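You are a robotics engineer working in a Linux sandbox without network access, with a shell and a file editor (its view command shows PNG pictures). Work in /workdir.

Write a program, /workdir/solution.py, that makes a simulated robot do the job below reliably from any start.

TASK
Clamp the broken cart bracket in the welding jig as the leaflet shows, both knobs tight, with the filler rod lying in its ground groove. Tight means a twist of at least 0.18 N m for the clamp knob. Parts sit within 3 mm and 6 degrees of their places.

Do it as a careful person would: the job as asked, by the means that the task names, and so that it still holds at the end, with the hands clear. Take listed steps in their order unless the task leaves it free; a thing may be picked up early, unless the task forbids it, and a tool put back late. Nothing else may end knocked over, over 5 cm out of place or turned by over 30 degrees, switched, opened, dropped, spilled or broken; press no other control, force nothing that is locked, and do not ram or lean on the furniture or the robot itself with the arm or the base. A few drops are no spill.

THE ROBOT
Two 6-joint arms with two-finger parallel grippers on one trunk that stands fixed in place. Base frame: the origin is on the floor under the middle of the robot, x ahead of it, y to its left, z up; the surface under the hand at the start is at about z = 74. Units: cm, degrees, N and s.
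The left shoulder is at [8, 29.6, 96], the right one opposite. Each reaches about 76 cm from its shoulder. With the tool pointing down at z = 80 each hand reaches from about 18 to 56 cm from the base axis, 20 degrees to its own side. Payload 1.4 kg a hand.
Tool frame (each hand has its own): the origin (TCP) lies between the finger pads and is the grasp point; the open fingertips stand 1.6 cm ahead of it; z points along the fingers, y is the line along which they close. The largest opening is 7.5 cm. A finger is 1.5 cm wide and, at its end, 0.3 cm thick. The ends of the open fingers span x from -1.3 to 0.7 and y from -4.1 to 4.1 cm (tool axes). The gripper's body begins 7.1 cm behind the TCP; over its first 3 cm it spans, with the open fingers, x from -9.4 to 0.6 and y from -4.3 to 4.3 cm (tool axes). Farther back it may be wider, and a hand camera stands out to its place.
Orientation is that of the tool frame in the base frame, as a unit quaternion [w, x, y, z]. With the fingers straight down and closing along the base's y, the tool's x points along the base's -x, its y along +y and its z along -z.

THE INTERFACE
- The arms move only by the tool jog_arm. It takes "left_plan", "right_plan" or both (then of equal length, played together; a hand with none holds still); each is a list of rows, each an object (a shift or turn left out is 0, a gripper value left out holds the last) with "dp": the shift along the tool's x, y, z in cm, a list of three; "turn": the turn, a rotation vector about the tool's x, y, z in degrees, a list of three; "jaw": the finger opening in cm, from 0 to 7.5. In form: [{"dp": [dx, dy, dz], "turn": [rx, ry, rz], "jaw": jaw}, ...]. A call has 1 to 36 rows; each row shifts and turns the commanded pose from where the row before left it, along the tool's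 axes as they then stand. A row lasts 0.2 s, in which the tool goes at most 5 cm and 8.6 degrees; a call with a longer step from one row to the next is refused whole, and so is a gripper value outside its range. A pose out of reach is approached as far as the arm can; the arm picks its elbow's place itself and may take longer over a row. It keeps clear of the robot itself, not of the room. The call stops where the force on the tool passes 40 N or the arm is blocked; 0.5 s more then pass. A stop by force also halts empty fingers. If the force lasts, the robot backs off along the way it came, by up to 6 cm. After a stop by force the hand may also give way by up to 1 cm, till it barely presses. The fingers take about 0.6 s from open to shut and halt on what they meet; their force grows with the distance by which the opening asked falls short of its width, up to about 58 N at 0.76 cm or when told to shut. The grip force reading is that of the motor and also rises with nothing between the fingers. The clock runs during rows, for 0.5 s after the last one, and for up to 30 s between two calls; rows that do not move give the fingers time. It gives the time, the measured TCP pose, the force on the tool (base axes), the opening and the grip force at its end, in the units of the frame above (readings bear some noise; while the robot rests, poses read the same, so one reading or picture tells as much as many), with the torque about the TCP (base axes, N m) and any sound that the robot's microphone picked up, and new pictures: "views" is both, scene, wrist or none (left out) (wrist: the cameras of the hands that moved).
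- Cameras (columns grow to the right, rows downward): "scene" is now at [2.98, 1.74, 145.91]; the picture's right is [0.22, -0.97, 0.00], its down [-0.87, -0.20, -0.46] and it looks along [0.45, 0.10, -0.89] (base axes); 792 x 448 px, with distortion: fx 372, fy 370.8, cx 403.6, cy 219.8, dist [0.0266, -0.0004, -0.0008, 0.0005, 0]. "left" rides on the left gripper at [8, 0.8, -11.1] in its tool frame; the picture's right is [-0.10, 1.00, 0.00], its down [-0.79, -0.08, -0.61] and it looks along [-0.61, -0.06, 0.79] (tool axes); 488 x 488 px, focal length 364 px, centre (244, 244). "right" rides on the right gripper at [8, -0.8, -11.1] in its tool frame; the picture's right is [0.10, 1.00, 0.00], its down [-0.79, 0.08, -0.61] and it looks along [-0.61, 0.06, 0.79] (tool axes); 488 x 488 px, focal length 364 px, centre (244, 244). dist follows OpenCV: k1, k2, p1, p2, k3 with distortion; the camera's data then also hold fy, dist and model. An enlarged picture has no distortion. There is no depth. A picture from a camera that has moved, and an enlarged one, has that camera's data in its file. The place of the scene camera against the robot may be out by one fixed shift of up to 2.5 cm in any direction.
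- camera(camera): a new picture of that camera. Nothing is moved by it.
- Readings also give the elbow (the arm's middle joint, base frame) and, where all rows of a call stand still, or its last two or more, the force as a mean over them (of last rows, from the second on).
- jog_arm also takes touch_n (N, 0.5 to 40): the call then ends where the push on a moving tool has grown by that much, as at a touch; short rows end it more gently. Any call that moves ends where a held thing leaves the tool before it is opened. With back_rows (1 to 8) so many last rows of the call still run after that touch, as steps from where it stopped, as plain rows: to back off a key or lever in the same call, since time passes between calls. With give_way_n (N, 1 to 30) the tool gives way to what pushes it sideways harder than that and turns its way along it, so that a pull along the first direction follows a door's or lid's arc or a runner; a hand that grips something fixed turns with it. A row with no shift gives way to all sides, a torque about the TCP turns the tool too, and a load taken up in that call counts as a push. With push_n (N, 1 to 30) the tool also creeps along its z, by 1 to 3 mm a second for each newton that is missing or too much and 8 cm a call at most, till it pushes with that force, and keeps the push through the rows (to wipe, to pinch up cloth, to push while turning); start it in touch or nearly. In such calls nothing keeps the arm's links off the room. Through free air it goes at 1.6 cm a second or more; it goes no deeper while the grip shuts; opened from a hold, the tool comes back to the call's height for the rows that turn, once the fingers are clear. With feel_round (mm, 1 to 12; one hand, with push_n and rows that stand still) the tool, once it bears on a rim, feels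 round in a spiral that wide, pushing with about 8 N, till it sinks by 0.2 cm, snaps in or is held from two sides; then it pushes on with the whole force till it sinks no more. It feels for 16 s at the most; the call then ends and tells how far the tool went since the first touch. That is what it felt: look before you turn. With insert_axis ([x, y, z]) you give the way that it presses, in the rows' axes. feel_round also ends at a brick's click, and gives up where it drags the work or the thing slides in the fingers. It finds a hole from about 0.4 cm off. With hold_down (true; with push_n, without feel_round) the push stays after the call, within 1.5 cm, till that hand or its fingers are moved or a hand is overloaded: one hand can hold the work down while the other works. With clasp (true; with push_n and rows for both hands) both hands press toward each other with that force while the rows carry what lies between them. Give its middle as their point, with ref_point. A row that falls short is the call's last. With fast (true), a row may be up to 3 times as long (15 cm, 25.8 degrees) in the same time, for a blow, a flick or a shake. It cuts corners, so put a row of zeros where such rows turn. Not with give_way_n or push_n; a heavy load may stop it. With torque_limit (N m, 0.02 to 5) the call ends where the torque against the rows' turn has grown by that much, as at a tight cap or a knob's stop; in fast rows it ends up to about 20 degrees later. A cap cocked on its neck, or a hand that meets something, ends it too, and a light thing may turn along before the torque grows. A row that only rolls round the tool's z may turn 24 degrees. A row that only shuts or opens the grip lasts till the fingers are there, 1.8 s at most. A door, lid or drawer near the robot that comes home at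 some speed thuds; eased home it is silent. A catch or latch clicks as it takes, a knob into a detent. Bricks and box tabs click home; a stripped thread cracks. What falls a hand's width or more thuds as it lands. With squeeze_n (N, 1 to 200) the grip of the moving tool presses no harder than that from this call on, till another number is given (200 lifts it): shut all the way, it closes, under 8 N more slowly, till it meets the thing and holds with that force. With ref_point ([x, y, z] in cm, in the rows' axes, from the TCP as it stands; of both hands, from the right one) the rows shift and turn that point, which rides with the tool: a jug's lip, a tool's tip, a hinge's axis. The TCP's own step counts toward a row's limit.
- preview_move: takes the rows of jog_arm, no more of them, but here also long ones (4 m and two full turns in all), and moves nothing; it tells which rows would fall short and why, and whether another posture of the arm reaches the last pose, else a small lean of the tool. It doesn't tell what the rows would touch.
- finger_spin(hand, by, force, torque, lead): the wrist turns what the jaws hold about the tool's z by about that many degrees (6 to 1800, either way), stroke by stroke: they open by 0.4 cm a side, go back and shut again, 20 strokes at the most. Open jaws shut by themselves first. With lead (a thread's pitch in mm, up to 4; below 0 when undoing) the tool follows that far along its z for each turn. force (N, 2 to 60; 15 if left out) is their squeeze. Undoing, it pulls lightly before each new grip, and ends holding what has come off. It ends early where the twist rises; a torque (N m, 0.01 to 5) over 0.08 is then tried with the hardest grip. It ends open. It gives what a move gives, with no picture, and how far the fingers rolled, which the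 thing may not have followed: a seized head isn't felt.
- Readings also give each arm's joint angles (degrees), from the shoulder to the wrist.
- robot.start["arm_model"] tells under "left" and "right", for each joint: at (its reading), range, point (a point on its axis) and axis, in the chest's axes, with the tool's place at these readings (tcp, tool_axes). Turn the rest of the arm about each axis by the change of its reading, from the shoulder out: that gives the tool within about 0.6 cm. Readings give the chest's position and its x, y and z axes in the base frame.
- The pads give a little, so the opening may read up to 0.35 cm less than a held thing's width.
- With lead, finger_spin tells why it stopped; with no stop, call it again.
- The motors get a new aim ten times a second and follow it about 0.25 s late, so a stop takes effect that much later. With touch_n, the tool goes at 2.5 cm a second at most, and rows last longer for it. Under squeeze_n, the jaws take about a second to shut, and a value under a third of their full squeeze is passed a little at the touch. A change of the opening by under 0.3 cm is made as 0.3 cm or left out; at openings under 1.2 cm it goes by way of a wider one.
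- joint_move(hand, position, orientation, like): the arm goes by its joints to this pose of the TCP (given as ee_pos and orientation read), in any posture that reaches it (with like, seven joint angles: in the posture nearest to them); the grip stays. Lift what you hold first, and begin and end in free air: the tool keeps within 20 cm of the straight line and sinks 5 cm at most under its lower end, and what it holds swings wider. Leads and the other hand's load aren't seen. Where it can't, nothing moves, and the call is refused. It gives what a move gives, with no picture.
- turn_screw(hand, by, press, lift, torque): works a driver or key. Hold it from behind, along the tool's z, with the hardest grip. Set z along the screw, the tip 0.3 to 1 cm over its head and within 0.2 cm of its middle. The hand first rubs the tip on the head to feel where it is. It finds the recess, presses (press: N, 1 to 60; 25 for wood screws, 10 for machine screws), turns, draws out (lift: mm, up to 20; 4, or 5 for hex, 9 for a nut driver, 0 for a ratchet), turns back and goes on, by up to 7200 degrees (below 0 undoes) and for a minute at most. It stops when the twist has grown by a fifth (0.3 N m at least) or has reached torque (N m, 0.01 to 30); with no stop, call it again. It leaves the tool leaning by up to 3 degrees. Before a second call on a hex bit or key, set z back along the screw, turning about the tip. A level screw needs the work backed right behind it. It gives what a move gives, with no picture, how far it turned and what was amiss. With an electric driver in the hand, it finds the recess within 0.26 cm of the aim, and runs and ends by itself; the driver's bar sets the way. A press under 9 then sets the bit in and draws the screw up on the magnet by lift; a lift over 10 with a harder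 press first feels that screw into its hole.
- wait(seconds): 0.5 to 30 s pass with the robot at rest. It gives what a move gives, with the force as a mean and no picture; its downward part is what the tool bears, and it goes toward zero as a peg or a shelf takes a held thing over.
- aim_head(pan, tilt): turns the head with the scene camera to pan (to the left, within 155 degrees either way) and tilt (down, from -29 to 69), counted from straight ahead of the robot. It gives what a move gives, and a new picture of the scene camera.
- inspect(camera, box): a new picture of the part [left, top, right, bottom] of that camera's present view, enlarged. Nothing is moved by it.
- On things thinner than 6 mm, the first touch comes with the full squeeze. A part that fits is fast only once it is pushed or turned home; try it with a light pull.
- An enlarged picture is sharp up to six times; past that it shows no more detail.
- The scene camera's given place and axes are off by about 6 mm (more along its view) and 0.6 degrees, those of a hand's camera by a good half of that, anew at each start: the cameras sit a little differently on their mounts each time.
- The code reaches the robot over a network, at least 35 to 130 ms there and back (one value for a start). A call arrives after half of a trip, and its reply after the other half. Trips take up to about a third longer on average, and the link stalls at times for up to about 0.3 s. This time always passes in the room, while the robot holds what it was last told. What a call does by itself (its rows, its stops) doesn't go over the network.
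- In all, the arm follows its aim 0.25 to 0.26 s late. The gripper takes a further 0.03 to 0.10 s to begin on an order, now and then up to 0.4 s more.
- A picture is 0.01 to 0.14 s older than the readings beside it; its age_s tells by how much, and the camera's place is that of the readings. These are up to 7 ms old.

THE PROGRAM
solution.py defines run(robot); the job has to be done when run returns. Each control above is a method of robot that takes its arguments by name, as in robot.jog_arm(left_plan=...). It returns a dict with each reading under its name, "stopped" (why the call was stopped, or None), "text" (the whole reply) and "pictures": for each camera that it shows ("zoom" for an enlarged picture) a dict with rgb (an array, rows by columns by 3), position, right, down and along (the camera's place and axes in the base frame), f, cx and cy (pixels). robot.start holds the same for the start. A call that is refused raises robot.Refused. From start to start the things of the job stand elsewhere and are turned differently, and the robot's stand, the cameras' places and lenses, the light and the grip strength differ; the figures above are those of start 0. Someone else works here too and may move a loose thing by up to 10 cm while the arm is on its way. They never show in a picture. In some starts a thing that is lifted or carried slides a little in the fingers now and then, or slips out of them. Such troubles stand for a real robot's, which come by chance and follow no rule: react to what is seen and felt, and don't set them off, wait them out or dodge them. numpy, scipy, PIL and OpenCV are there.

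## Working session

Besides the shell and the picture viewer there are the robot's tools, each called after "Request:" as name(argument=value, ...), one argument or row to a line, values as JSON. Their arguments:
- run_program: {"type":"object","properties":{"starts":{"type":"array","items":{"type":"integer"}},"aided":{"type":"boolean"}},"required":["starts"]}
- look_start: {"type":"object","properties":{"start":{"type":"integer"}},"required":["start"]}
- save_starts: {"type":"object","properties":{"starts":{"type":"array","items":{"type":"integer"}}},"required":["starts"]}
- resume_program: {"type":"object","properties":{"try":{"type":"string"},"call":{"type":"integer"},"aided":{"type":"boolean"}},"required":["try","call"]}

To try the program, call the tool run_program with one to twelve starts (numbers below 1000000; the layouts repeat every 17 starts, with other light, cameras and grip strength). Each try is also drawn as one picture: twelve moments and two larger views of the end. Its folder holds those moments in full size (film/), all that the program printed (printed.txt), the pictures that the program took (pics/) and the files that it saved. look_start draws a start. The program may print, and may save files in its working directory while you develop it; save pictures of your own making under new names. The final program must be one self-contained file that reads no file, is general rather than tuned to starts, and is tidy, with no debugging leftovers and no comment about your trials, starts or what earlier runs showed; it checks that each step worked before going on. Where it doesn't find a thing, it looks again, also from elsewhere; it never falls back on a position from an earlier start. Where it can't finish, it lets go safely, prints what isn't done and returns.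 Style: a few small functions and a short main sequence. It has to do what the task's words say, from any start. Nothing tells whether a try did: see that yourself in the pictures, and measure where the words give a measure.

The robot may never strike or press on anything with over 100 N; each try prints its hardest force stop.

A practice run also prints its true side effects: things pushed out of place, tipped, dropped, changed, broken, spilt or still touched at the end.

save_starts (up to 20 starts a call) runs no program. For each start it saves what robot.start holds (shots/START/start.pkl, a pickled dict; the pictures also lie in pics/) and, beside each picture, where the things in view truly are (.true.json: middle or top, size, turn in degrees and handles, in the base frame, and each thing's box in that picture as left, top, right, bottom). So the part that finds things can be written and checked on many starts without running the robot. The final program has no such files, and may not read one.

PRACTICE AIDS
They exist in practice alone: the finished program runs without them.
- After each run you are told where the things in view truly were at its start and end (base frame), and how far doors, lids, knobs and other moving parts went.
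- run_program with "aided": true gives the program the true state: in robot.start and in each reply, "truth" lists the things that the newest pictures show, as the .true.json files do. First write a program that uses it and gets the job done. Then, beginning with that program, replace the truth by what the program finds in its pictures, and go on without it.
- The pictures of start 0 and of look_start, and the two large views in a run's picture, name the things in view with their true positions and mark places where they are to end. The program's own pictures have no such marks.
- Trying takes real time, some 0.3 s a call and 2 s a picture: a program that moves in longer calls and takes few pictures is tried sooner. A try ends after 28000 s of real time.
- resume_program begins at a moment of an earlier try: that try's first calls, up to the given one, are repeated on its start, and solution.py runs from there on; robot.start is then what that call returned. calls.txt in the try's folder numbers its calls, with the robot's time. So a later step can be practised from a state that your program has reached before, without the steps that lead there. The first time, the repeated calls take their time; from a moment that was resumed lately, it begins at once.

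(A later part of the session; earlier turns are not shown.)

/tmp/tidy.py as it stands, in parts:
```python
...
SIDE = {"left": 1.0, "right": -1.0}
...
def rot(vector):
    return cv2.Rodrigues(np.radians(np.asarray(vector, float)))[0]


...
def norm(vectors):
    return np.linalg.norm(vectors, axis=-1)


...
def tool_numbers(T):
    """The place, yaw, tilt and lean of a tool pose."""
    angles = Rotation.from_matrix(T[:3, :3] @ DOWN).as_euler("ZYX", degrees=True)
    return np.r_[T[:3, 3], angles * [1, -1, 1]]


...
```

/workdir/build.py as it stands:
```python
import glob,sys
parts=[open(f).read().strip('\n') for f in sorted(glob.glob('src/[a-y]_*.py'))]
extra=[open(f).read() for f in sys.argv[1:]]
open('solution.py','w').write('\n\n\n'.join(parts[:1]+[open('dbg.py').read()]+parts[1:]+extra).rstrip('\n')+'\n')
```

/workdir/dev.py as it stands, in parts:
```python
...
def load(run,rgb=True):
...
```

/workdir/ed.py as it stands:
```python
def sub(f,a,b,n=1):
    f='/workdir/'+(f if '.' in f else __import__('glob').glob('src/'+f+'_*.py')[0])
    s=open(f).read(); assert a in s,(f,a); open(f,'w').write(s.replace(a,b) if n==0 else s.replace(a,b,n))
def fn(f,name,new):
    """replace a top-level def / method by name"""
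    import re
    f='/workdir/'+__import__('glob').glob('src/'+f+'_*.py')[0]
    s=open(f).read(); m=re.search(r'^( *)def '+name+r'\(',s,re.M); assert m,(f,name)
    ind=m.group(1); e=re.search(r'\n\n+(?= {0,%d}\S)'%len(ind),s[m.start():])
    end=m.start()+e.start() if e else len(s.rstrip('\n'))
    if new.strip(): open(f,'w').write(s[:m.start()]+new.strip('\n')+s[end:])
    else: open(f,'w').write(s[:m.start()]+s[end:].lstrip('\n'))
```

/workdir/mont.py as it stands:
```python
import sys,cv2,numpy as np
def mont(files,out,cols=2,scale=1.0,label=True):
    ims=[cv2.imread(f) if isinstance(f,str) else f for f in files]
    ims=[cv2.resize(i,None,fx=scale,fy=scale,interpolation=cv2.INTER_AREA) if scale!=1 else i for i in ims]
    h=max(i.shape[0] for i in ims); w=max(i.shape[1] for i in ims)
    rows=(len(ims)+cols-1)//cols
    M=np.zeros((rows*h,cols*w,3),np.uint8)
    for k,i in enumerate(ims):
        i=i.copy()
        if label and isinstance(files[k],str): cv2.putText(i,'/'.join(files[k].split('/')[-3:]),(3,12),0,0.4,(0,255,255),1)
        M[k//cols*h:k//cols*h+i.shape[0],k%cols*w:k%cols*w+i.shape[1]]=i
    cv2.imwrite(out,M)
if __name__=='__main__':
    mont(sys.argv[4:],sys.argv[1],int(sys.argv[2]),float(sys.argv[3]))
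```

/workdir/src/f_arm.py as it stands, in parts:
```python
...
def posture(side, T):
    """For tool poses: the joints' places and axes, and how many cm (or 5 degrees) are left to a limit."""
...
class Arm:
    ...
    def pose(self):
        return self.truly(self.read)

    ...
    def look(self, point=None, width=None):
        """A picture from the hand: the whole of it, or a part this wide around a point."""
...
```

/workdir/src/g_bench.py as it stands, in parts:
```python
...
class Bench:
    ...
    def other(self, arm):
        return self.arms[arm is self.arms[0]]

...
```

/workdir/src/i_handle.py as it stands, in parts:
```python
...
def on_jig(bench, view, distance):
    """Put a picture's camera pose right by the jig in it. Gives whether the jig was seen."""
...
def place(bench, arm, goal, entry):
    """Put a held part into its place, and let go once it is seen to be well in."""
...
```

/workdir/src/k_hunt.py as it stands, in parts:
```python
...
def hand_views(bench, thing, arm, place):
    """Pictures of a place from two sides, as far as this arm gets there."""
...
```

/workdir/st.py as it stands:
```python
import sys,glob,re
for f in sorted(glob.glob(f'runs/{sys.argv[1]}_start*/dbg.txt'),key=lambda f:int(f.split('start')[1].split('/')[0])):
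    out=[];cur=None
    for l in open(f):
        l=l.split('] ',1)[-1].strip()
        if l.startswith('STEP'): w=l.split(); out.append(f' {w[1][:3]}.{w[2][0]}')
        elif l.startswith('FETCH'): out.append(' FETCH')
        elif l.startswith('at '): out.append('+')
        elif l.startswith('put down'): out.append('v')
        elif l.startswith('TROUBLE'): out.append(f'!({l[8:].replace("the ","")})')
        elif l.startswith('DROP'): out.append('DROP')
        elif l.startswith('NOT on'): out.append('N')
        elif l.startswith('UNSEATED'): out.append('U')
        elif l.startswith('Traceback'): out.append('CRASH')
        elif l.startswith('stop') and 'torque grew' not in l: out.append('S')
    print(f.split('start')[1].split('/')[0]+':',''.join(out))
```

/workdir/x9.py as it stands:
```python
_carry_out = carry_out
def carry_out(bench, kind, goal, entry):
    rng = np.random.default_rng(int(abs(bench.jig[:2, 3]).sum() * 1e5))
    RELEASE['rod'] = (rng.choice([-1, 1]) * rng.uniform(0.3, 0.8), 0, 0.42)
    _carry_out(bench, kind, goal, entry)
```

```bash
cd /workdir; python3 - <<'E'
from ed import *
fn('k','close_views','''
def close_views(bench, thing, place):
    """Pictures of a place: from the head, and from the nearer hand or else the other."""
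    arm, head = bench.arms[int(place[1] < 0)], bench.look(place, 20)
    views = hand_views(bench, thing, arm, place) or hand_views(bench, thing, bench.other(arm), place)
    if norm(place - bench.jig[:3, 3]) < 16:
        for view in views:
            on_jig(bench, view, 1.5)
    return [head, *views]
''')
E
python3 build.py x9.py; cp -r src old/src_run036
```

```text
(no output)
```

Request:
run_program(
  starts=[122,132,114,131],
)

```text
start 122: the program ran to its end; ended at 1177 s after 794 calls; force stops 0; side effects: none; picture: runs/036_start122/film.png
truly, at the start (base frame, cm): backing block middle [28.0, 4.4, 75.0], turned -136.0 degrees; heel bar middle [56.5, -40.3, 75.4], turned 148.0 degrees; locating pin middle [52.2, 13.6, 77.2], turned -98.0 degrees; locating pin middle [51.6, 9.2, 77.2], turned -98.0 degrees; round bracket half middle [43.4, 25.3, 75.0], turned 110.0 degrees; square bracket half middle [41.1, -31.0, 75.0], turned -55.0 degrees; clamp strap middle [31.8, 26.7, 74.5], turned -150.0 degrees; clamp strap middle [35.5, 2.0, 74.5], turned -175.0 degrees; filler rod middle [30.4, -16.0, 75.6], turned -84.0 degrees; clamp knob middle [53.7, -4.7, 75.1], turned 156.0 degrees; clamp knob middle [21.1, -21.0, 75.1], turned 58.0 degrees; rod rest middle [30.4, -16.0, 74.8], turned -84.0 degrees; pin block middle [51.9, 11.4, 75.1], turned -98.0 degrees
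truly, at the end (base frame, cm): backing block middle [42.5, -8.1, 75.4], turned 90.0 degrees; heel bar middle [48.3, -8.0, 77.0], turned -90.0 degrees; locating pin middle [42.5, -16.5, 77.1], turned -147.0 degrees; locating pin middle [42.5, 0.5, 77.1], turned 90.0 degrees; round bracket half middle [42.5, -2.6, 77.4], turned -90.0 degrees; square bracket half middle [42.6, -13.4, 77.4], turned -90.0 degrees; clamp strap middle [45.4, -3.8, 78.9], turned -91.0 degrees; clamp strap middle [45.4, -12.2, 78.9], turned -92.0 degrees; filler rod middle [42.6, -8.0, 78.3], turned -90.0 degrees; clamp knob middle [45.7, -3.7, 80.5], turned 74.0 degrees; clamp knob middle [45.7, -12.3, 80.5], turned -74.0 degrees; rod rest middle [30.4, -16.0, 74.8], turned -84.0 degrees; drink holder middle [27.5, -58.8, 76.8], turned -90.0 degrees; console lid middle [36.5, -54.5, 75.2], turned -90.0 degrees; ball cup middle [44.5, -50.5, 75.1], turned -90.0 degrees
Done.

start 132: the program ran to its end; ended at 1292 s after 730 calls; force stops 0; side effects: none; picture: runs/036_start132/film.png
truly, at the start (base frame, cm): backing block middle [36.0, 11.5, 75.0], turned -6.0 degrees; heel bar middle [55.7, -26.8, 75.4], turned 36.0 degrees; locating pin middle [64.2, 24.6, 77.2], turned -91.0 degrees; locating pin middle [64.1, 20.2, 77.2], turned -91.0 degrees; round bracket half middle [52.8, 35.6, 75.0], turned 85.0 degrees; square bracket half middle [41.9, -22.7, 75.0], turned 15.0 degrees; clamp strap middle [46.4, 23.4, 74.5], turned 26.0 degrees; clamp strap middle [37.3, 21.3, 74.5], turned -59.0 degrees; filler rod middle [42.3, -12.5, 75.6], turned -54.0 degrees; clamp knob middle [75.7, -21.7, 75.1], turned 129.0 degrees; clamp knob middle [39.7, 2.4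, 75.1], turned -84.0 degrees; drink holder middle [37.5, -48.8, 76.8], turned -90.0 degrees; console lid middle [46.5, -44.5, 75.2], turned -90.0 degrees; stem cap middle [36.5, -60.5, 74.7], turned -90.0 degrees; ball cup middle [54.5, -40.5, 75.1], turned -90.0 degrees; ball cup middle [54.5, -47.1, 75.1], turned -90.0 degrees
truly, at the end (base frame, cm): backing block middle [52.5, 2.0, 75.4], turned 90.0 degrees; heel bar middle [58.3, 1.9, 77.0], turned -90.0 degrees; locating pin middle [52.5, -6.5, 77.1], turned -91.0 degrees; locating pin middle [52.5, 10.5, 77.1], turned -91.0 degrees; round bracket half middle [52.5, 7.4, 77.4], turned -90.0 degrees; square bracket half middle [52.6, -3.4, 77.4], turned -91.0 degrees; clamp strap middle [55.4, -2.2, 78.9], turned -90.0 degrees; clamp strap middle [55.4, 6.2, 78.9], turned -91.0 degrees; filler rod middle [42.3, -12.5, 75.6], turned -54.0 degrees; clamp knob middle [77.0, -22.2, 75.1], turned 171.0 degrees; clamp knob middle [55.6, 6.2, 80.5], turned 155.0 degrees; drink holder middle [37.5, -48.8, 76.8], turned -90.0 degrees; rod rest middle [42.3, -12.5, 74.8], turned -54.0 degrees; console lid middle [46.5, -44.5, 75.2], turned -90.0 degrees
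Not done (the knob is out of reach): knob, rod

start 114: the program ran to its end; ended at 1146 s after 789 calls; force stops 0; side effects: none; picture: runs/036_start114/film.png
truly, at the start (base frame, cm): backing block middle [31.4, 4.3, 75.0], turned -83.0 degrees; heel bar middle [33.9, -30.8, 75.4], turned 146.0 degrees; locating pin middle [36.9, 30.2, 77.2], turned -82.0 degrees; locating pin middle [37.6, 25.8, 77.2], turned -82.0 degrees; round bracket half middle [21.2, 13.3, 75.0], turned 68.0 degrees; square bracket half middle [49.4, -31.4, 75.0], turned 130.0 degrees; clamp strap middle [33.6, 15.9, 74.5], turned 57.0 degrees; clamp strap middle [53.2, 18.6, 74.5], turned 14.0 degrees; filler rod middle [28.2, -22.3, 75.6], turned -61.0 degrees; clamp knob middle [31.6, -4.3, 75.1], turned -63.0 degrees; clamp knob middle [29.1, -13.6, 75.1], turned 159.0 degrees; pin block middle [37.2, 28.0, 75.1], turned -82.0 degrees; rod rest middle [28.2, -22.3, 74.8], turned -61.0 degrees
truly, at the end (base frame, cm): backing block middle [42.5, -3.0, 75.4], turned -90.0 degrees; heel bar middle [48.3, -3.0, 77.0], turned -90.0 degrees; locating pin middle [42.5, 5.5, 77.1], turned -91.0 degrees; locating pin middle [42.5, -11.5, 77.1], turned -90.0 degrees; round bracket half middle [42.4, 2.4, 77.4], turned -90.0 degrees; square bracket half middle [42.5, -8.6, 77.4], turned -90.0 degrees; clamp strap middle [45.3, 1.2, 78.9], turned -90.0 degrees; clamp strap middle [45.4, -7.3, 78.9], turned -90.0 degrees; filler rod middle [42.6, -3.0, 78.2], turned -90.0 degrees; clamp knob middle [45.6, 1.1, 80.5], turned -138.0 degrees; clamp knob middle [45.7, -7.1, 80.5], turned 69.0 degrees; rod rest middle [28.2, -22.3, 74.8], turned -61.0 degrees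; pin block middle [37.2, 28.0, 75.1], turned -82.0 degrees; drink holder middle [27.5, -53.8, 76.8], turned -90.0 degrees; console lid middle [36.5, -49.5, 75.2], turned -90.0 degrees; ball cup middle [44.5, -45.5, 75.1], turned -90.0 degrees
Done.

start 131: the program ran to its end; ended at 1085 s after 736 calls; force stops 0; side effects: none; picture: runs/036_start131/film.png
truly, at the start (base frame, cm): backing block middle [31.4, 4.3, 75.0], turned -83.0 degrees; heel bar middle [33.9, -30.8, 75.4], turned 146.0 degrees; locating pin middle [36.9, 30.2, 77.2], turned -82.0 degrees; locating pin middle [37.6, 25.8, 77.2], turned -82.0 degrees; round bracket half middle [21.2, 13.3, 75.0], turned 68.0 degrees; square bracket half middle [49.4, -31.4, 75.0], turned 130.0 degrees; clamp strap middle [33.6, 15.9, 74.5], turned 57.0 degrees; clamp strap middle [53.2, 18.6, 74.5], turned 14.0 degrees; filler rod middle [28.2, -22.3, 75.6], turned -61.0 degrees; clamp knob middle [31.6, -4.3, 75.1], turned -63.0 degrees; clamp knob middle [29.1, -13.6, 75.1], turned 159.0 degrees; pin block middle [37.2, 28.0, 75.1], turned -82.0 degrees; rod rest middle [28.2, -22.3, 74.8], turned -61.0 degrees
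truly, at the end (base frame, cm): backing block middle [42.5, -3.0, 75.4], turned -90.0 degrees; heel bar middle [48.3, -3.0, 77.0], turned -90.0 degrees; locating pin middle [42.5, 5.5, 77.1], turned -90.0 degrees; locating pin middle [42.5, -11.5, 77.1], turned -90.0 degrees; round bracket half middle [42.6, 2.5, 77.4], turned -90.0 degrees; square bracket half middle [42.6, -8.5, 77.4], turned -90.0 degrees; clamp strap middle [45.4, 1.2, 78.9], turned -91.0 degrees; clamp strap middle [45.4, -7.2, 78.9], turned -90.0 degrees; filler rod middle [42.7, -3.0, 78.2], turned -91.0 degrees; clamp knob middle [45.6, 1.1, 80.5], turned -139.0 degrees; clamp knob middle [45.7, -7.1, 80.5], turned 67.0 degrees; rod rest middle [28.2, -22.3, 74.8], turned -61.0 degrees; pin block middle [37.2, 28.0, 75.1], turned -82.0 degrees; drink holder middle [27.5, -53.8, 76.8], turned -90.0 degrees; console lid middle [36.5, -49.5, 75.2], turned -90.0 degrees; ball cup middle [44.5, -45.5, 75.1], turned -90.0 degrees
Done.
```

```bash
cd /workdir; python3 st.py 036; awk '/STEP knob/{n++} n>=2' runs/036_start132/dbg.txt | grep -v "swing\|  knob " | cut -c1-240 | head -80
```

```text
114:  blo.rSDROP!(a part slipped out of fingers) blo.r+ pin.l+ pin.l+ hee.r+ rou.l+ squ.r+ str.lv str.r+ str.lSDROP!(a part slipped out of fingers) str.lv str.r+ kno.r+ kno.r+ rod.r+ sli.-
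122:  blo.r+ pin.lv pin.r+ pin.l+ hee.r+ rou.l+ squ.r+ str.l+ pus.l str.l++ kno.r+ kno.rv kno.r+ rod.r+ sli.-
131:  blo.r+ pin.l+ pin.l+ hee.r+ rou.l+ squ.r+ str.lv str.r+ str.lv str.r+ kno.r+ kno.r+ rod.r+ sli.-
132:  blo.l+ pin.l+ pin.l+ hee.rv hee.l+ rou.l+ squ.r+ str.l+ str.lv str.r+ kno.l+++ kno.r!(fingers missed knob)!(knob is out of reach)!(knob is out of reach)!(knob is out of reach)!(knob is out of reach)
[587 960s] STEP knob right 11.18 [ 75.62 -22.18  76.69   2.4   58.     0.  ] [38.94  2.91 76.69  6.   58.    0.  ] twist 0.00 [-0.7   0.75  2.69] 5.21
[587 960s]    travel right [ 75.62 -22.18  80.64   2.4   58.     0.  ] hits 0 3 cruise 85.86
[591 967s]    locate knob 0.47 [-0.15  0.51  2.21  0.51  0.22 -0.18] d098
[593 970s]    locate knob 0.50 [-0.26 -0.01  8.66  0.46 -0.2   0.13] d099
[596 975s]    gripped 0.00 3.41 3.41 [0.11 1.36 0.05 0.65 0.03 0.68] [-3.6  0.5  0.1]
[597 976s] TROUBLE the fingers missed the knob
[599 980s]    travel right [ 22. -32. 107.  25.  36.  -0.] hits 0 3 cruise 107.00
[606 987s]    found knob 0.67 (array([ 78.61, -22.3 ]), 28)
[608 1011s]    travel right [ 68.38 -27.23  83.09  20.6   45.    -0.  ] hits 0 3 cruise 85.90
[609 1011s]    travel right [ 68.38 -27.23  83.09  20.6   45.    -0.  ] hits 0 3 cruise 85.90
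[613 1017s]    travel right [ 67.7  -20.82  83.09  -9.4   45.    -0.  ] hits 0 3 cruise 83.09
[614 1017s]    travel right [ 67.7  -20.82  83.09  -9.4   45.    -0.  ] hits 0 3 cruise 83.09
[617 1021s]    travel right [ 22. -32. 107.  25.  36.  -0.] hits 0 3 cruise 107.00
[620 1028s]    examined knob [ 80.   -22.75  75.  ] 0.77 [ 77.94 -22.52  74.03] [ 0.03 -0.    1.  ] 0.01 17 d100 d101 d102
[622 1032s]    travel left [48.85  1.94 87.62  5.07 15.    0.  ] hits 0 3 cruise 87.62
[623 1032s]    travel left [48.85  1.94 87.62  5.07 15.    0.  ] hits 0 3 cruise 87.62
[627 1037s]    travel left [ 52.6    7.42  87.62 -64.93  15.     0.  ] hits 0 3 cruise 87.62
[628 1038s]    travel left [ 52.6    7.42  87.62 -64.93  15.     0.  ] hits 0 3 cruise 87.62
[631 1043s]    travel left [ 22.  32. 107. -25.  36.   0.] hits 0 3 cruise 107.00
[634 1056s]    examined knob [54.64  2.   75.  ] 0.60 [ 78.51 -22.21  74.  ] [-0.    0.01  1.  ] -0.01 58 d103 d104 d105
[634 1071s] TROUBLE the knob is out of reach
[638 1083s]    found knob 0.67 (array([ 78.61, -22.3 ]), 28)
[640 1104s]    travel right [ 68.38 -27.23  83.09  20.6   45.    -0.  ] hits 0 3 cruise 85.82
[641 1104s]    travel right [ 68.38 -27.23  83.09  20.6   45.    -0.  ] hits 0 3 cruise 85.82
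[645 1108s]    travel right [ 67.7  -20.82  83.09  -9.4   45.    -0.  ] hits 0 3 cruise 83.09
[646 1108s]    travel right [ 67.7  -20.82  83.09  -9.4   45.    -0.  ] hits 0 3 cruise 83.09
[649 1111s]    travel right [ 22. -32. 107.  25.  36.  -0.] hits 0 3 cruise 107.00
[652 1118s]    examined knob [ 80.   -22.75  75.  ] 0.77 [ 78.01 -22.51  74.01] [ 0.03 -0.    1.  ] -0.01 17 d106 d107 d108
[654 1122s]    travel left [48.85  1.94 87.62  5.07 15.    0.  ] hits 0 3 cruise 87.62
[655 1122s]    travel left [48.85  1.94 87.62  5.07 15.    0.  ] hits 0 3 cruise 87.62
[659 1127s]    travel left [ 52.6    7.42  87.62 -64.93  15.     0.  ] hits 0 3 cruise 87.62
[660 1127s]    travel left [ 52.6    7.42  87.62 -64.93  15.     0.  ] hits 0 3 cruise 87.62
[663 1131s]    travel left [ 22.  32. 107. -25.  36.   0.] hits 0 3 cruise 107.00
[666 1145s]    examined knob [54.64  2.   75.  ] 0.58 [ 78.57 -22.23  73.95] [-0.01  0.01  1.  ] -0.07 58 d109 d110 d111
[666 1161s] TROUBLE the knob is out of reach
[670 1177s]    found knob 0.67 (array([ 78.61, -22.3 ]), 28)
[672 1209s]    travel right [ 68.38 -27.23  83.09  20.6   45.    -0.  ] hits 0 3 cruise 85.88
[673 1210s]    travel right [ 68.38 -27.23  83.09  20.6   45.    -0.  ] hits 0 3 cruise 85.88
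[677 1217s]    travel right [ 67.7  -20.82  83.09  -9.4   45.    -0.  ] hits 0 3 cruise 83.09
[678 1217s]    travel right [ 67.7  -20.82  83.09  -9.4   45.    -0.  ] hits 0 3 cruise 83.09
[681 1221s]    travel right [ 22. -32. 107.  25.  36.  -0.] hits 0 3 cruise 107.00
[684 1231s]    examined knob [ 80.   -22.75  75.  ] 0.77 [ 77.91 -22.54  74.04] [ 0.01 -0.03  1.  ] 0.01 17 d112 d113 d114
[686 1235s]    travel left [48.85  1.94 87.62  5.07 15.    0.  ] hits 0 3 cruise 87.62
[687 1236s]    travel left [48.85  1.94 87.62  5.07 15.    0.  ] hits 0 3 cruise 87.62
[691 1242s]    travel left [ 52.6    7.42  87.62 -64.93  15.     0.  ] hits 0 3 cruise 87.62
[692 1243s]    travel left [ 52.6    7.42  87.62 -64.93  15.     0.  ] hits 0 3 cruise 87.62
[695 1248s]    travel left [ 22.  32. 107. -25.  36.   0.] hits 0 3 cruise 107.00
[698 1264s]    examined knob [54.64  2.   75.  ] 0.59 [ 78.58 -22.25  73.96] [-0.    0.01  1.  ] -0.06 58 d115 d116 d117
[698 1285s] TROUBLE the knob is out of reach
[702 1307s]    found knob 0.67 (array([ 78.61, -22.3 ]), 28)
[704 1338s]    travel right [ 68.38 -27.23  83.09  20.6   45.    -0.  ] hits 0 3 cruise 85.38
[705 1339s]    travel right [ 68.38 -27.23  83.09  20.6   45.    -0.  ] hits 0 3 cruise 85.38
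[709 1345s]    travel right [ 67.7  -20.82  83.09  -9.4   45.    -0.  ] hits 0 3 cruise 83.09
[710 1346s]    travel right [ 67.7  -20.82  83.09  -9.4   45.    -0.  ] hits 0 3 cruise 83.09
[713 1350s]    travel right [ 22. -32. 107.  25.  36.  -0.] hits 0 3 cruise 107.00
[716 1360s]    examined knob [ 80.   -22.75  75.  ] 0.77 [ 77.91 -22.53  74.08] [ 0.03 -0.    1.  ] 0.05 17 d118 d119 d120
[718 1364s]    travel left [48.85  1.94 87.62  5.07 15.    0.  ] hits 0 3 cruise 87.62
[719 1365s]    travel left [48.85  1.94 87.62  5.07 15.    0.  ] hits 0 3 cruise 87.62
[723 1371s]    travel left [ 52.6    7.42  87.62 -64.93  15.     0.  ] hits 0 3 cruise 87.62
[724 1372s]    travel left [ 52.6    7.42  87.62 -64.93  15.     0.  ] hits 0 3 cruise 87.62
[727 1377s]    travel left [ 22.  32. 107. -25.  36.   0.] hits 0 3 cruise 107.00
[730 1393s]    examined knob [54.64  2.   75.  ] 0.62 [ 78.51 -22.21  73.99] [-0.01  0.01  1.  ] -0.02 58 d121 d122 d123
[730 1411s] TROUBLE the knob is out of reach
[730 1411s] spent {'camera': (131, 84), 'jog_arm': (341, 679), 'aim_head': (1, 2), 'inspect': (116, 174), 'preview_move': (141, 84)}
```

```bash
cd /workdir; cat t39.py; python3 t39.py 036_start132 right 588 597; python3 mont.py v/m.png 2 1 runs/036_start132/d098.jpg runs/036_start132/d099.jpg; grep -h "STEP knob right 1[0-9]\|STEP knob right [5-9]" -A5 runs/0[23]*/dbg.txt | grep -v "travel\|^--" | cut -c1-200 | tail -70
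```

```text
from dev import *
import sys
run,name,a,b=sys.argv[1],sys.argv[2],int(sys.argv[3]),int(sys.argv[4])
L=load(run,False)
def readpose(r,name):
    w,x,y,z=r[name+'_orientation']; return pose(r[name+'_ee_pos'],Rotation.from_quat([x,y,z,w]).as_matrix())
last=None
for k,(n,arg,r) in enumerate(L[:b+1]):
    if n=='jog_arm' and k>=a and name+'_plan' in arg:
        T=T0=readpose(last,name)
        for row in arg[name+'_plan']: T=T@pose(row['dp'],rot(row['turn']))
        R=readpose(r,name)
        print(k,len(arg[name+'_plan']),'t',r['clock'],'asked',motion_between(T0,T),'got',tool_numbers(R),'spare %.2f'%posture(SIDE[name],R)[2],r[name+'_wrist_force'],r[name+'_joint angles'],[l[:150] for l in r['text'].split('\n') if 'row' in l])
    if name+'_ee_pos' in r and n!='preview_move': last=r
589 36 t 939.5 asked [  1.82 -21.35 -22.5   54.25   8.41 -26.22] got [ 75.52 -22.33  79.84   8.67  54.88  -4.51] spare 0.79 [0.2, -0.1, 0.8] [7.1, 78.8, 0.0, 34.0, 12.3, 93.2, -0.9] []
590 4 t 940.9 asked [0. 0. 0. 0. 0. 0.] got [ 75.51 -22.32  79.81   8.67  54.88  -4.51] spare 0.80 [0.2, -0.1, -0.2] [7.1, 78.8, 0.0, 34.0, 12.3, 93.2, -0.9] []
592 14 t 944.7 asked [ 0.02  0.53  2.28  0.49  0.37 -2.65] got [ 75.71 -22.05  76.42   9.83  53.57  -3.43] spare 0.17 [2.4, 0.0, -1.2] [6.9, 87.8, 0.0, 22.2, 16.4, 91.0, -1.8] []
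594 17 t 949.1 asked [ 0.13 -1.08  8.89  0.2  -0.25 -0.72] got [ 75.87 -22.16  75.57  19.04  54.28  -4.1 ] spare 0.11 [2.3, 1.4, -1.8] [5.2, 89.8, 0.0, 20.5, 15.6, 82.8, -8.1] []
595 12 t 952.2 asked [ 0.24 -0.22  0.24  0.05 -0.15  0.13] got [ 76.32 -22.32  76.56  19.34  55.9   -4.04] spare 0.16 [-2.5, -0.4, 0.5] [4.9, 88.4, 0.0, 22.4, 13.7, 82.1, -8.2] []
596 1 t 953.5 asked [0. 0. 0. 0. 0. 0.] got [ 76.43 -22.29  76.68  19.57  56.29  -4.36] spare 0.18 [-3.6, 0.5, 0.1] [4.9, 88.2, 0.0, 22.7, 13.1, 82.1, -8.1] []
597 1 t 954.8 asked [0. 0. 0. 0. 0. 0.] got [ 76.2  -22.35  76.29  19.96  55.85  -4.49] spare 0.26 [-4.3, -0.9, -0.3] [4.9, 87.1, 0.0, 25.5, 11.6, 82.0, -8.4] []
[528 931s] STEP knob right 13.28 [ 75.69 -21.05  76.74   4.22  58.     0.  ] [37.74  4.13 76.74  6.   58.    0.  ] twist 0.00 [-1.08  1.33  2.74] 5.13
[531 937s]    locate knob 0.54 [-0.14  0.58  3.14 -0.55 -0.2   0.05] d090
[533 939s]    locate knob 0.56 [ 0.07  0.33  2.07 -0.09 -0.32 -0.2 ] d091
[535 941s]    gripped 0.00 3.33 3.33 [-0.14 -0.28  0.28 -0.02 -0.05  0.  ] [-5.3 -0.9  0.7]
[536 942s] TROUBLE the fingers missed the knob
[589 1013s] STEP knob right 13.17 [ 74.95 -21.11  76.74   4.    58.     0.  ] [37.24  2.38 76.74  6.   58.    0.  ] twist 0.00 [-1.08  1.33  2.74] 5.13
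[592 1018s]    locate knob 0.50 [-0.02  0.74  1.73 -0.47 -0.11 -0.22] d095
[594 1020s]    locate knob 0.44 [ 0.01  0.44  2.88 -0.17 -0.3  -0.12] d096
[596 1022s]    gripped 3.26 3.33 3.33 [ 0.06 -0.   -0.12 -0.01  0.01 -0.02] [-1.6  0.6  0.5]
[674 1349s] STEP knob right 17.66 [ 38.64 -17.58  75.53 -45.46  50.     0.  ] [ 40.04 -17.17  76.51 -45.46 -37.69  22.98] twist 0.00 [ 0.93 -0.17  0.77] 5.21
[677 1353s]    locate knob 0.51 [-1.42 -1.24 -0.59 -0.21  0.17  0.28] d116
[679 1355s]    locate knob 0.56 [-0.39 -0.95  0.44  0.13 -0.08 -0.06] d117
[681 1357s]    gripped 3.21 3.41 3.41 [-0.3   0.12 -0.18  0.1   0.11 -0.01] [-0.9 -0.4  0. ]
[579 954s] STEP knob right 11.28 [ 74.76 -22.2   76.69   2.55  58.     0.  ] [40.   -4.01 76.69 90.   58.    0.  ] twist 0.00 [ 0.12 -1.01  2.69] 5.21
[582 959s]    locate knob 0.54 [0.17 0.49 2.17 0.48 0.2  0.01] d095
[584 960s]    locate knob 0.07 [-0.    0.07  0.08 -0.03 -0.02 -0.15] d096
[584 960s] TROUBLE the knob is not where it was
[625 1058s] STEP knob right 11.26 [ 74.8  -22.21  76.69   3.83  58.     0.  ] [37.45  5.07 76.69 18.   58.    0.  ] twist 0.00 [-0.92 -0.43  2.69] 5.21
[628 1062s]    locate knob 0.53 [ 0.02  0.58  1.55  0.55  0.13 -0.03] d104
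[630 1063s]    locate knob 0.21 [ 1.    0.17 -3.47 -0.32  0.3  -0.38] d105
[630 1063s] TROUBLE the knob is not where it was
[668 1155s] STEP knob right 12.13 [ 74.4  -22.24  76.69   2.34  58.     0.  ] [38.5  -4.36 76.69 90.   58.    0.  ] twist 0.00 [ 0.12 -1.36  2.69] 5.21
[671 1160s]    locate knob 0.55 [-0.14  0.6   2.73  0.39  0.16  0.02] d112
[673 1162s]    locate knob 0.54 [ 0.16  0.42  3.91  0.11 -0.24 -0.16] d113
[676 1165s]    gripped 3.23 3.41 3.41 [ 0.06 -0.21  0.11 -0.26  0.06 -0.01] [-0.2 -1.2  2.4]
[601 1111s] STEP knob right 11.06 [ 75.6  -22.13  76.69   2.4   58.     0.  ] [38.19  3.91 76.69  6.   58.    0.  ] twist 0.00 [-0.7   0.75  2.69] 5.21
[605 1116s]    locate knob 0.53 [-0.19  0.72  3.57  0.4   0.13  0.  ] d103
[607 1118s]    locate knob 0.52 [-0.46  2.17  7.88  0.2  -0.26 -0.08] d104
[608 1119s]    short ['right hand out of reach, approached as far as the arm can: row 3 (row 3: the arm is stretched; short by 0.4 cm and 2.0 degrees)'] [-0.3   1.46  4.55  0.36 -0.99 -1.19]
[609 1120s]    short ['right hand out of reach, approached as far as the arm can: row 2 (row 2: the arm is stretched; short by 0.5 cm and 2.0 degrees)'] [-0.25  1.6   4.01  0.28 -0.14 -0.97]
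[649 1245s] STEP knob right 12.90 [ 75.64 -22.23  76.69   0.84  58.     0.  ] [ 39.16 -22.98  76.69 -66.    58.    -0.  ] twist 0.00 [0.49 0.89 2.69] 5.21
[653 1252s]    locate knob 0.53 [-0.19  0.7   4.53  0.4   0.11 -0.02] d111
[655 1255s]    locate knob 0.54 [-0.3   2.01  8.29  0.24 -0.24 -0.05] d112
[656 1257s]    short ['right hand out of reach, approached as far as the arm can: row 3 (row 3: the arm is stretched; short by 0.4 cm and 2.0 degrees)'] [ 0.06  1.02  5.35  0.47 -0.71 -0.92]
[657 1257s]    short ['right hand out of reach, approached as far as the arm can: row 2 (row 2: the arm is stretched; short by 0.4 cm and 2.0 degrees)'] [-0.11  2.47  4.25 -0.08 -0.19 -1.54]
[681 1196s] STEP knob right 16.30 [ 74.95 -22.51  76.69  -6.25  58.     0.  ] [ 40.19  -3.46  76.69 108.    58.     0.  ] twist 45.00 [ 0.31 -0.96  2.69] 5.29
[685 1204s]    locate knob 0.52 [-0.4   0.78  0.67  0.8   0.11 -0.34] d119
[686 1205s]    short ['right hand out of reach, approached as far as the arm can: row 3 (row 3: the arm is stretched; short by 0.8 cm and 0.0 degrees)'] [-0.43  1.69 -0.05  0.14 -0.45 -1.69]
[687 1206s]    locate knob 0.24 [ 0.79 -1.04 -2.08 -0.59  0.21  0.39] d120
[687 1206s] TROUBLE the knob is not where it was
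[725 1321s] STEP knob right 11.18 [ 75.07 -22.67  76.69   3.37  58.     0.  ] [37.94  3.66 76.69  6.   58.    0.  ] twist 0.00 [-0.7   0.75  2.69] 5.21
[729 1328s]    locate knob 0.51 [-0.15  0.66  1.95  0.4   0.05 -0.29] d127
[731 1330s]    locate knob 0.43 [ 0.09  0.48  5.39  0.28 -0.22 -0.02] d128
[732 1331s]    short ['right hand out of reach, approached as far as the arm can: row 4 (row 4: the arm is stretched; short by 0.5 cm and 1.0 degrees)'] [ 0.24  1.3   1.14  0.21 -0.47 -1.12]
[733 1332s]    short ['right hand out of reach, approached as far as the arm can: row 2 (row 2: the arm is stretched; short by 0.7 cm and 1.0 degrees)'] [-0.02 -0.37  0.38  0.49  0.04  0.06]
[739 1255s] STEP knob right 11.24 [ 75.06 -22.68  76.69   2.16  58.     0.  ] [37.95  4.82 76.69 18.   58.    0.  ] twist 0.00 [-0.92 -0.43  2.69] 5.21
[743 1263s]    locate knob 0.51 [-0.31  1.1   3.31  0.26  0.04 -0.51] d116
[745 1266s]    locate knob 0.45 [ 0.2   0.25  6.26  0.21 -0.11 -0.07] d117
[748 1273s]    gripped 3.27 3.41 3.41 [ 0.25  0.22  0.12 -0.33 -0.12  0.6 ] [-4.7 -0.9  0.9]
[627 1061s] STEP knob right 11.23 [ 75.56 -20.1   76.69   1.11  58.     0.  ] [39.75 18.24 76.69 90.   58.    0.  ] twist 0.00 [ 0.12 -1.01  2.69] 5.21
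[631 1067s]    locate knob 0.50 [-0.19  1.06  2.91  0.27  0.06 -0.58] d100
[633 1070s]    locate knob 0.48 [-0.06  0.12  8.23  0.31 -0.12  0.13] d101
[636 1075s]    gripped 3.27 3.41 3.41 [ 0.03 -0.69 -0.01 -0.87 -0.04  0.58] [-4.  -1.1  1.1]
[583 1051s] STEP knob right 10.99 [ 72.84 -22.58  76.69   1.71  58.     0.  ] [ 45.67 -19.76  76.69 -24.    58.     0.  ] twist 0.00 [-0.7   0.75  2.69] 5.21
[587 1058s]    locate knob 0.49 [ 0.06  0.49  2.17  0.57  0.19 -0.01] d096
[589 1062s]    locate knob 0.45 [ 0.14  1.13  6.31 -0.   -0.25  0.05] d097
[592 1067s]    gripped 3.24 3.41 3.41 [ 0.21  0.61  0.11 -0.02 -0.06  0.57] [-3.4 -0.2  0.9]
[587 960s] STEP knob right 11.18 [ 75.62 -22.18  76.69   2.4   58.     0.  ] [38.94  2.91 76.69  6.   58.    0.  ] twist 0.00 [-0.7   0.75  2.69] 5.21
[591 967s]    locate knob 0.47 [-0.15  0.51  2.21  0.51  0.22 -0.18] d098
[593 970s]    locate knob 0.50 [-0.26 -0.01  8.66  0.46 -0.2   0.13] d099
[596 975s]    gripped 0.00 3.41 3.41 [0.11 1.36 0.05 0.65 0.03 0.68] [-3.6  0.5  0.1]
[597 976s] TROUBLE the fingers missed the knob
```

View /workdir/v/m.png

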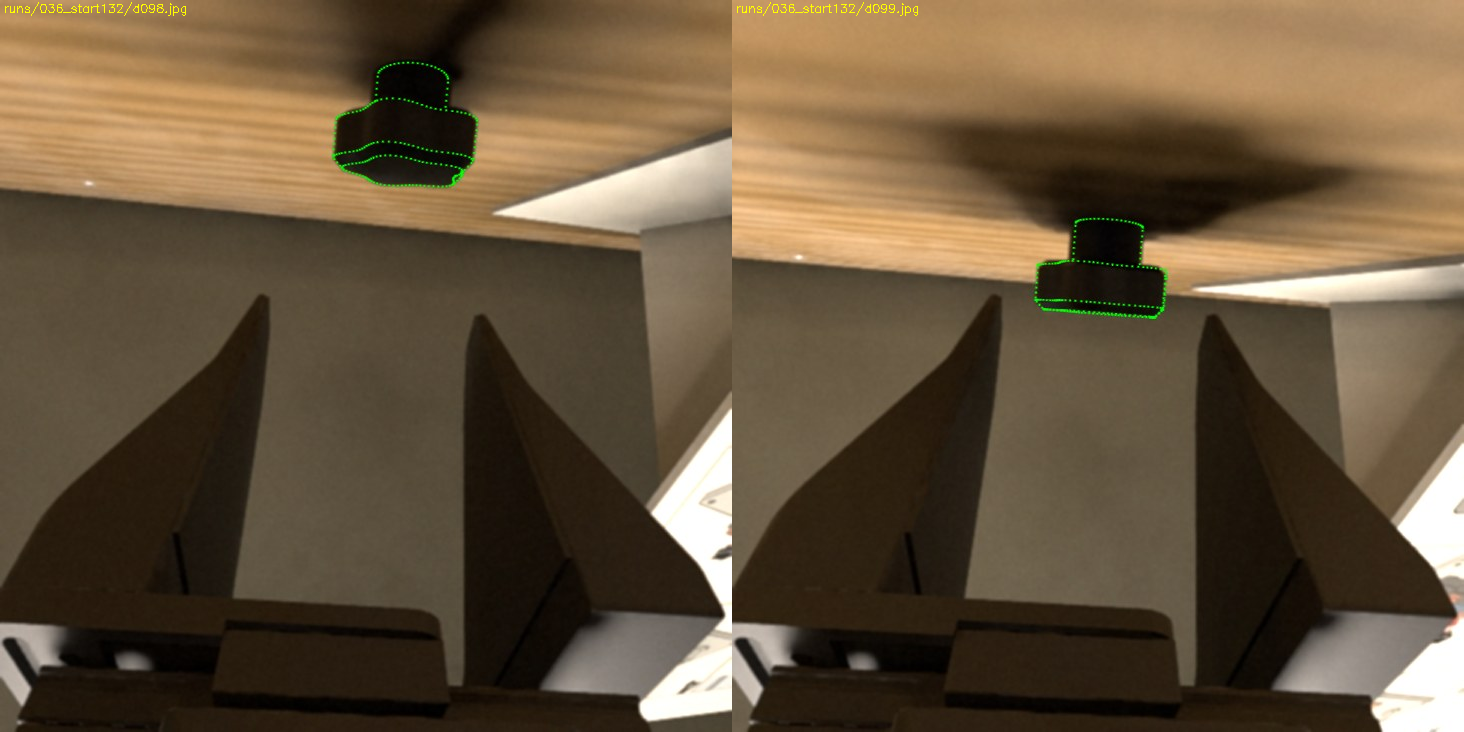

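```bash
cd /workdir; cat > t44.py <<'E'
from dev import *
import sys
def readpose(r,name):
    w,x,y,z=r[name+'_orientation']; return pose(r[name+'_ee_pos'],Rotation.from_quat([x,y,z,w]).as_matrix())
for run,a,b in (('035_start149',741,750),('035_start166',629,638),('035_start183',585,594),('036_start132',589,598)):
    L=load(run,False); name='right'; aim=readpose(L[0][2],name); print(run)
    for k,(n,arg,r) in enumerate(L[:b+1]):
        if n=='jog_arm' and name+'_plan' in arg:
            for row in arg[name+'_plan']: aim=aim@pose(row['dp'],rot(row['turn']))
            R=readpose(r,name)
            if k>=a: print(k,len(arg[name+'_plan']),'t',r['clock'],'aim',tool_numbers(aim),'%.2f'%posture(SIDE[name],aim)[2],'err',tool_numbers(R)-tool_numbers(aim),'%.2f'%posture(SIDE[name],R)[2],r[name+'_wrist_force'],r[name+'_joint angles'][1:5])
            if r['stopped'] or 'out of reach' in r['text']: aim=R
E
python3 t44.py
```

```text
035_start149
741 36 t 1093.0 aim [ 75.68 -21.86  80.26   8.58  55.51  -4.26] 0.75 err [-0.17  0.24 -0.06  0.64 -0.08 -0.46] 0.87 [1.9, 1.2, 0.4] [78.2, 0.0, 34.7, 11.6]
742 4 t 1094.3 aim [ 75.68 -21.86  80.26   8.58  55.51  -4.26] 0.75 err [-0.18  0.24 -0.08  0.64 -0.08 -0.46] 0.89 [0.9, -0.1, 0.6] [78.2, 0.0, 34.7, 11.6]
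744 15 t 1098.1 aim [ 75.99 -22.28  77.28  11.38  54.35  -4.03] 0.19 err [ 0.1   0.21  0.29  0.07  0.86 -0.02] 0.33 [-0.2, 0.6, 0.8] [85.2, 0.0, 26.2, 13.4]
746 15 t 1101.9 aim [ 75.61 -22.48  75.23  17.41  53.38  -3.5 ] 0.13 err [-0.1   0.17 -0.01  0.13  0.23 -0.36] 0.29 [-2.8, -0.3, -0.3] [87.4, 0.0, 25.9, 13.3]
747 12 t 1104.9 aim [ 75.61 -22.48  75.54  17.3   54.    -3.1 ] 0.31 err [-0.01  0.23 -0.02  0.35  0.43 -0.31] 0.42 [0.0, 0.7, 0.5] [86.2, 0.0, 28.1, 11.5]
748 1 t 1106.4 aim [ 75.61 -22.48  75.54  17.3   54.    -3.1 ] 0.31 err [ 0.03  0.27  0.    0.32  0.57 -0.44] 0.43 [-4.7, -0.9, 0.9] [86.0, 0.0, 28.7, 10.9]
749 15 t 1109.9 aim [ 75.52 -22.5   78.54  17.3   54.    -3.1 ] 0.47 err [-0.11  0.16 -0.41 -0.01 -0.32  0.01] 0.47 [-2.1, 0.0, -0.6] [82.3, 0.0, 29.6, 14.5]
035_start166
629 36 t 882.8 aim [ 75.59 -21.94  79.99   7.49  55.27  -4.07] 0.77 err [-0.01 -0.06  0.14 -0.23 -0.32  0.55] 0.68 [1.4, -1.1, 0.8] [79.0, 0.0, 32.8, 13.2]
630 4 t 884.1 aim [ 75.59 -21.94  79.99   7.49  55.27  -4.07] 0.77 err [-0.01 -0.07  0.12 -0.23 -0.32  0.55] 0.69 [-0.9, 1.0, 1.1] [79.0, 0.0, 32.8, 13.2]
632 15 t 888.0 aim [ 76.04 -21.98  77.06  10.47  54.64  -4.47] 0.18 err [-0.33 -0.09 -0.58 -0.8  -0.98  0.6 ] 0.20 [3.5, 0.6, -1.8] [87.0, 0.0, 24.0, 15.3]
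634 17 t 892.2 aim [ 75.99 -22.27  76.27  18.69  55.32  -3.82] 0.32 err [ 0.06  0.01  0.3   0.07  0.69 -0.32] 0.48 [-4.1, 0.2, 0.8] [85.0, 0.0, 29.3, 9.9]
635 13 t 895.3 aim [ 75.59 -22.37  75.4   17.87  53.64  -2.95] 0.17 err [-0.18 -0.09 -0.12 -0.07 -0.02 -0.13] 0.36 [-3.0, -0.3, 0.2] [86.6, 0.0, 27.3, 12.7]
636 1 t 896.8 aim [ 75.59 -22.37  75.4   17.87  53.64  -2.95] 0.17 err [ 0.09 -0.03  0.34 -0.11  0.87 -0.13] 0.37 [-4.0, -1.1, 1.1] [86.4, 0.0, 27.3, 12.1]
637 15 t 900.3 aim [ 75.54 -22.36  78.39  17.87  53.64  -2.95] 0.30 err [-0.17 -0.05 -0.12 -0.31  0.11  0.09] 0.51 [3.0, 1.3, -0.3] [82.2, 0.0, 29.7, 14.7]
035_start183
585 36 t 909.7 aim [ 75.2  -22.04  79.37   9.48  54.75  -5.06] 1.05 err [ 0.13 -0.02  0.18  0.36 -0.3  -0.28] 0.83 [1.1, -0.3, 0.2] [78.7, 0.0, 34.6, 12.2]
586 3 t 911.0 aim [ 75.2  -22.04  79.37   9.48  54.75  -5.06] 1.05 err [ 0.12 -0.02  0.17  0.34 -0.4  -0.26] 0.81 [1.2, 0.3, 0.9] [78.7, 0.0, 34.6, 12.2]
588 14 t 914.7 aim [ 75.83 -21.92  77.06  10.67  54.84  -4.3 ] 0.44 err [-0.07 -0.11 -0.12 -0.31 -0.29 -0.02] 0.43 [2.5, 0.4, -0.5] [84.7, 0.0, 28.1, 12.6]
590 15 t 918.6 aim [ 75.51 -22.22  75.8   16.54  53.83  -3.21] 0.37 err [ 0.11 -0.14  0.13 -0.19  0.32 -0.01] 0.38 [1.2, -1.0, -0.8] [86.1, 0.0, 27.3, 12.7]
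591 12 t 921.7 aim [ 75.33 -22.19  75.56  16.46  53.21  -3.26] 0.36 err [ 0.25 -0.1   0.38  0.07  0.93 -0.05] 0.41 [-3.5, -0.3, 0.7] [85.7, 0.0, 28.1, 12.3]
592 1 t 923.2 aim [ 75.33 -22.19  75.56  16.46  53.21  -3.26] 0.36 err [ 0.28 -0.08  0.36  0.07  0.93 -0.05] 0.38 [-3.4, -0.2, 0.9] [86.1, 0.0, 27.2, 12.7]
593 15 t 926.9 aim [ 75.29 -22.22  78.56  16.45  53.22  -3.25] 0.47 err [ 0.1  -0.18 -0.05 -0.13  0.41  0.01] 0.51 [-2.1, -1.2, 0.2] [81.6, 0.0, 30.2, 14.7]
036_start132
589 36 t 939.5 aim [ 75.36 -22.33  79.53   8.01  54.71  -3.95] 0.89 err [ 0.16 -0.    0.31  0.67  0.18 -0.56] 0.79 [0.2, -0.1, 0.8] [78.8, 0.0, 34.0, 12.3]
590 4 t 940.9 aim [ 75.36 -22.33  79.53   8.01  54.71  -3.95] 0.89 err [ 0.15  0.01  0.28  0.67  0.18 -0.56] 0.80 [0.2, -0.1, -0.2] [78.8, 0.0, 34.0, 12.3]
592 14 t 944.7 aim [ 75.85 -21.95  76.88  10.13  54.2   -3.76] 0.23 err [-0.14 -0.1  -0.46 -0.3  -0.63  0.33] 0.17 [2.4, 0.0, -1.2] [87.8, 0.0, 22.2, 16.4]
594 17 t 949.1 aim [ 76.05 -22.2   76.16  19.37  55.24  -4.17] 0.22 err [-0.18  0.04 -0.59 -0.33 -0.96  0.07] 0.11 [2.3, 1.4, -1.8] [89.8, 0.0, 20.5, 15.6]
595 12 t 952.2 aim [ 76.1  -22.35  76.29  19.39  55.53  -3.91] 0.25 err [ 0.22  0.03  0.27 -0.05  0.38 -0.13] 0.16 [-2.5, -0.4, 0.5] [88.4, 0.0, 22.4, 13.7]
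596 1 t 953.5 aim [ 76.1  -22.35  76.29  19.39  55.53  -3.91] 0.25 err [ 0.33  0.06  0.39  0.18  0.76 -0.45] 0.18 [-3.6, 0.5, 0.1] [88.2, 0.0, 22.7, 13.1]
597 1 t 954.8 aim [ 76.1  -22.35  76.29  19.39  55.53  -3.91] 0.25 err [ 0.1  -0.    0.    0.57  0.32 -0.58] 0.26 [-4.3, -0.9, -0.3] [87.1, 0.0, 25.5, 11.6]
598 1 t 956.0 aim [ 76.1  -22.35  76.29  19.39  55.53  -3.91] 0.25 err [-0.16 -0.02 -0.62 -0.06 -0.8   0.1 ] 0.16 [1.3, 0.5, -0.4] [88.9, 0.0, 22.6, 14.2]
```

```bash
cd /workdir; cat res.py; cat x10.py; python3 - <<'E'
from dev import *
L=load('036_start132',False)
for k in range(590,598):
    n,a,r=L[k]; print(k,n,r.get('clock'),r.get('right_ee_pos'),{c:(p.get('age_s'),np.round(p['position'],2)) for c,p in r.get('pictures',{}).items()},[x for x in r if x not in('text','pictures')][:4])
print(L[593][2]['text'][:600])
E
sed -n 586,600p runs/036_start132/calls.txt | cut -c1-150
```

```text
def resumed(robot,n):
    bench=Bench(robot)
    bench.head=View(robot.aim_head(pan=0,tilt=58)["pictures"]["scene"]); ov=bench.overview()
    S=sum((SHAPES[k].at(g) for k,g,e in STEPS[:n]),SHAPES['jig']); res=[]
    for x in (43.7,48.7,53.7):
        for y in (-8,-3,2,7):
            res.append(sweep(S,flat(x,y,TABLE),bench.head,spread(.5,1),3))
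    seen=max(res,key=lambda r:r[1])[0]
    seen,s,_=fit(S,seen,ov.views,spread([.5,.5,2],[1,1,1.5]),0.8); seen,s,_=fit(S,seen,[bench.look(seen[:3,3]+2*UP,19)],spread(.5,1))
    bench.jig=flat(*seen[:2,3],TABLE,heading(seen)); bench.head_error=bench.jig@inv(seen); bench.head.camera=bench.head_error@bench.head.camera
    DBG('resumed',s,bench.jig[:3,3])
    for kind,goal,entry in STEPS[:n]:
        t=[t for t in bench.things if t.kind==kind and not t.placed][0]; t.placed=True; t.seat=None; t.pose=bench.jig@goal
    for a in bench.arms:
        calibrate(bench,a); bench.park(a)
    return bench
@logged
def run(robot):
    bench = Bench(robot)
    for arm in bench.arms:
        arm.move(arm.home, rest=4)
    arm = bench.arms[0]
    def ok(T, jaw=None):
        rows = rows_through([arm.read, pose((8, 0, 0)) @ T, T])
        if jaw is not None: rows[0]["jaw"] = jaw
        t = robot.preview_move(left_plan=rows)["text"]
        return "short" not in t, t
    def limit(z, yaw, tilt, jaw=None):
        lo, hi = 10, 34
        for _ in range(7):
            mid = (lo + hi) / 2
            if ok(tool((mid, 8, z), yaw, tilt), jaw)[0]: hi = mid
            else: lo = mid
        return hi
    for opening in (1.5, 4.5, 7.5):
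        arm.grip(opening)
        for jaw in (None, 7.5 if opening < 5 else 1.5):
            DBG('open', arm.opening, 'row jaw', jaw, [limit(76, yaw, 0, jaw) for yaw in (-90, 54)])
        for z, yaw, tilt in ((76, 70, 10), (76, -45, 0), (76, 0, 0), (76, 0, -20), (79, -90, 0), (82, -90, 0), (85, -90, 0), (82, 54, 0), (76, -90, 30)):
            x = limit(z, yaw, tilt)
            DBG('   ', z, yaw, tilt, x, ok(tool((x - 0.3, 8, z), yaw, tilt))[1][:120])
590 jog_arm 940.9 [75.51, -22.32, 79.81] {} ['stopped', 'clock', 'left_ee_pos', 'left_orientation']
591 camera None None {'right': (0.032, array([ 61.95, -24.24,  79.55]))} ['stopped', 'taken']
592 jog_arm 944.7 [75.71, -22.05, 76.42] {} ['stopped', 'clock', 'left_ee_pos', 'left_orientation']
593 camera None None {'right': (0.037, array([ 62.23, -24.41,  76.49]))} ['stopped', 'taken']
594 jog_arm 949.1 [75.87, -22.16, 75.57] {} ['stopped', 'clock', 'left_ee_pos', 'left_orientation']
595 jog_arm 952.2 [76.32, -22.32, 76.56] {} ['stopped', 'clock', 'left_ee_pos', 'left_orientation']
596 jog_arm 953.5 [76.43, -22.29, 76.68] {} ['stopped', 'clock', 'left_ee_pos', 'left_orientation']
597 jog_arm 954.8 [76.2, -22.35, 76.29] {} ['stopped', 'clock', 'left_ee_pos', 'left_orientation']
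taken
586 930.8 s preview_move
587 931.0 s preview_move
588 931.4 s preview_move
589 939.5 s jog_arm
590 940.9 s jog_arm
591 941.1 s camera
592 944.7 s jog_arm
593 944.9 s camera
594 949.1 s jog_arm
595 952.2 s jog_arm
596 953.5 s jog_arm
597 954.8 s jog_arm
598 956.0 s jog_arm
599 959.8 s jog_arm
600 960.3 s preview_move
```

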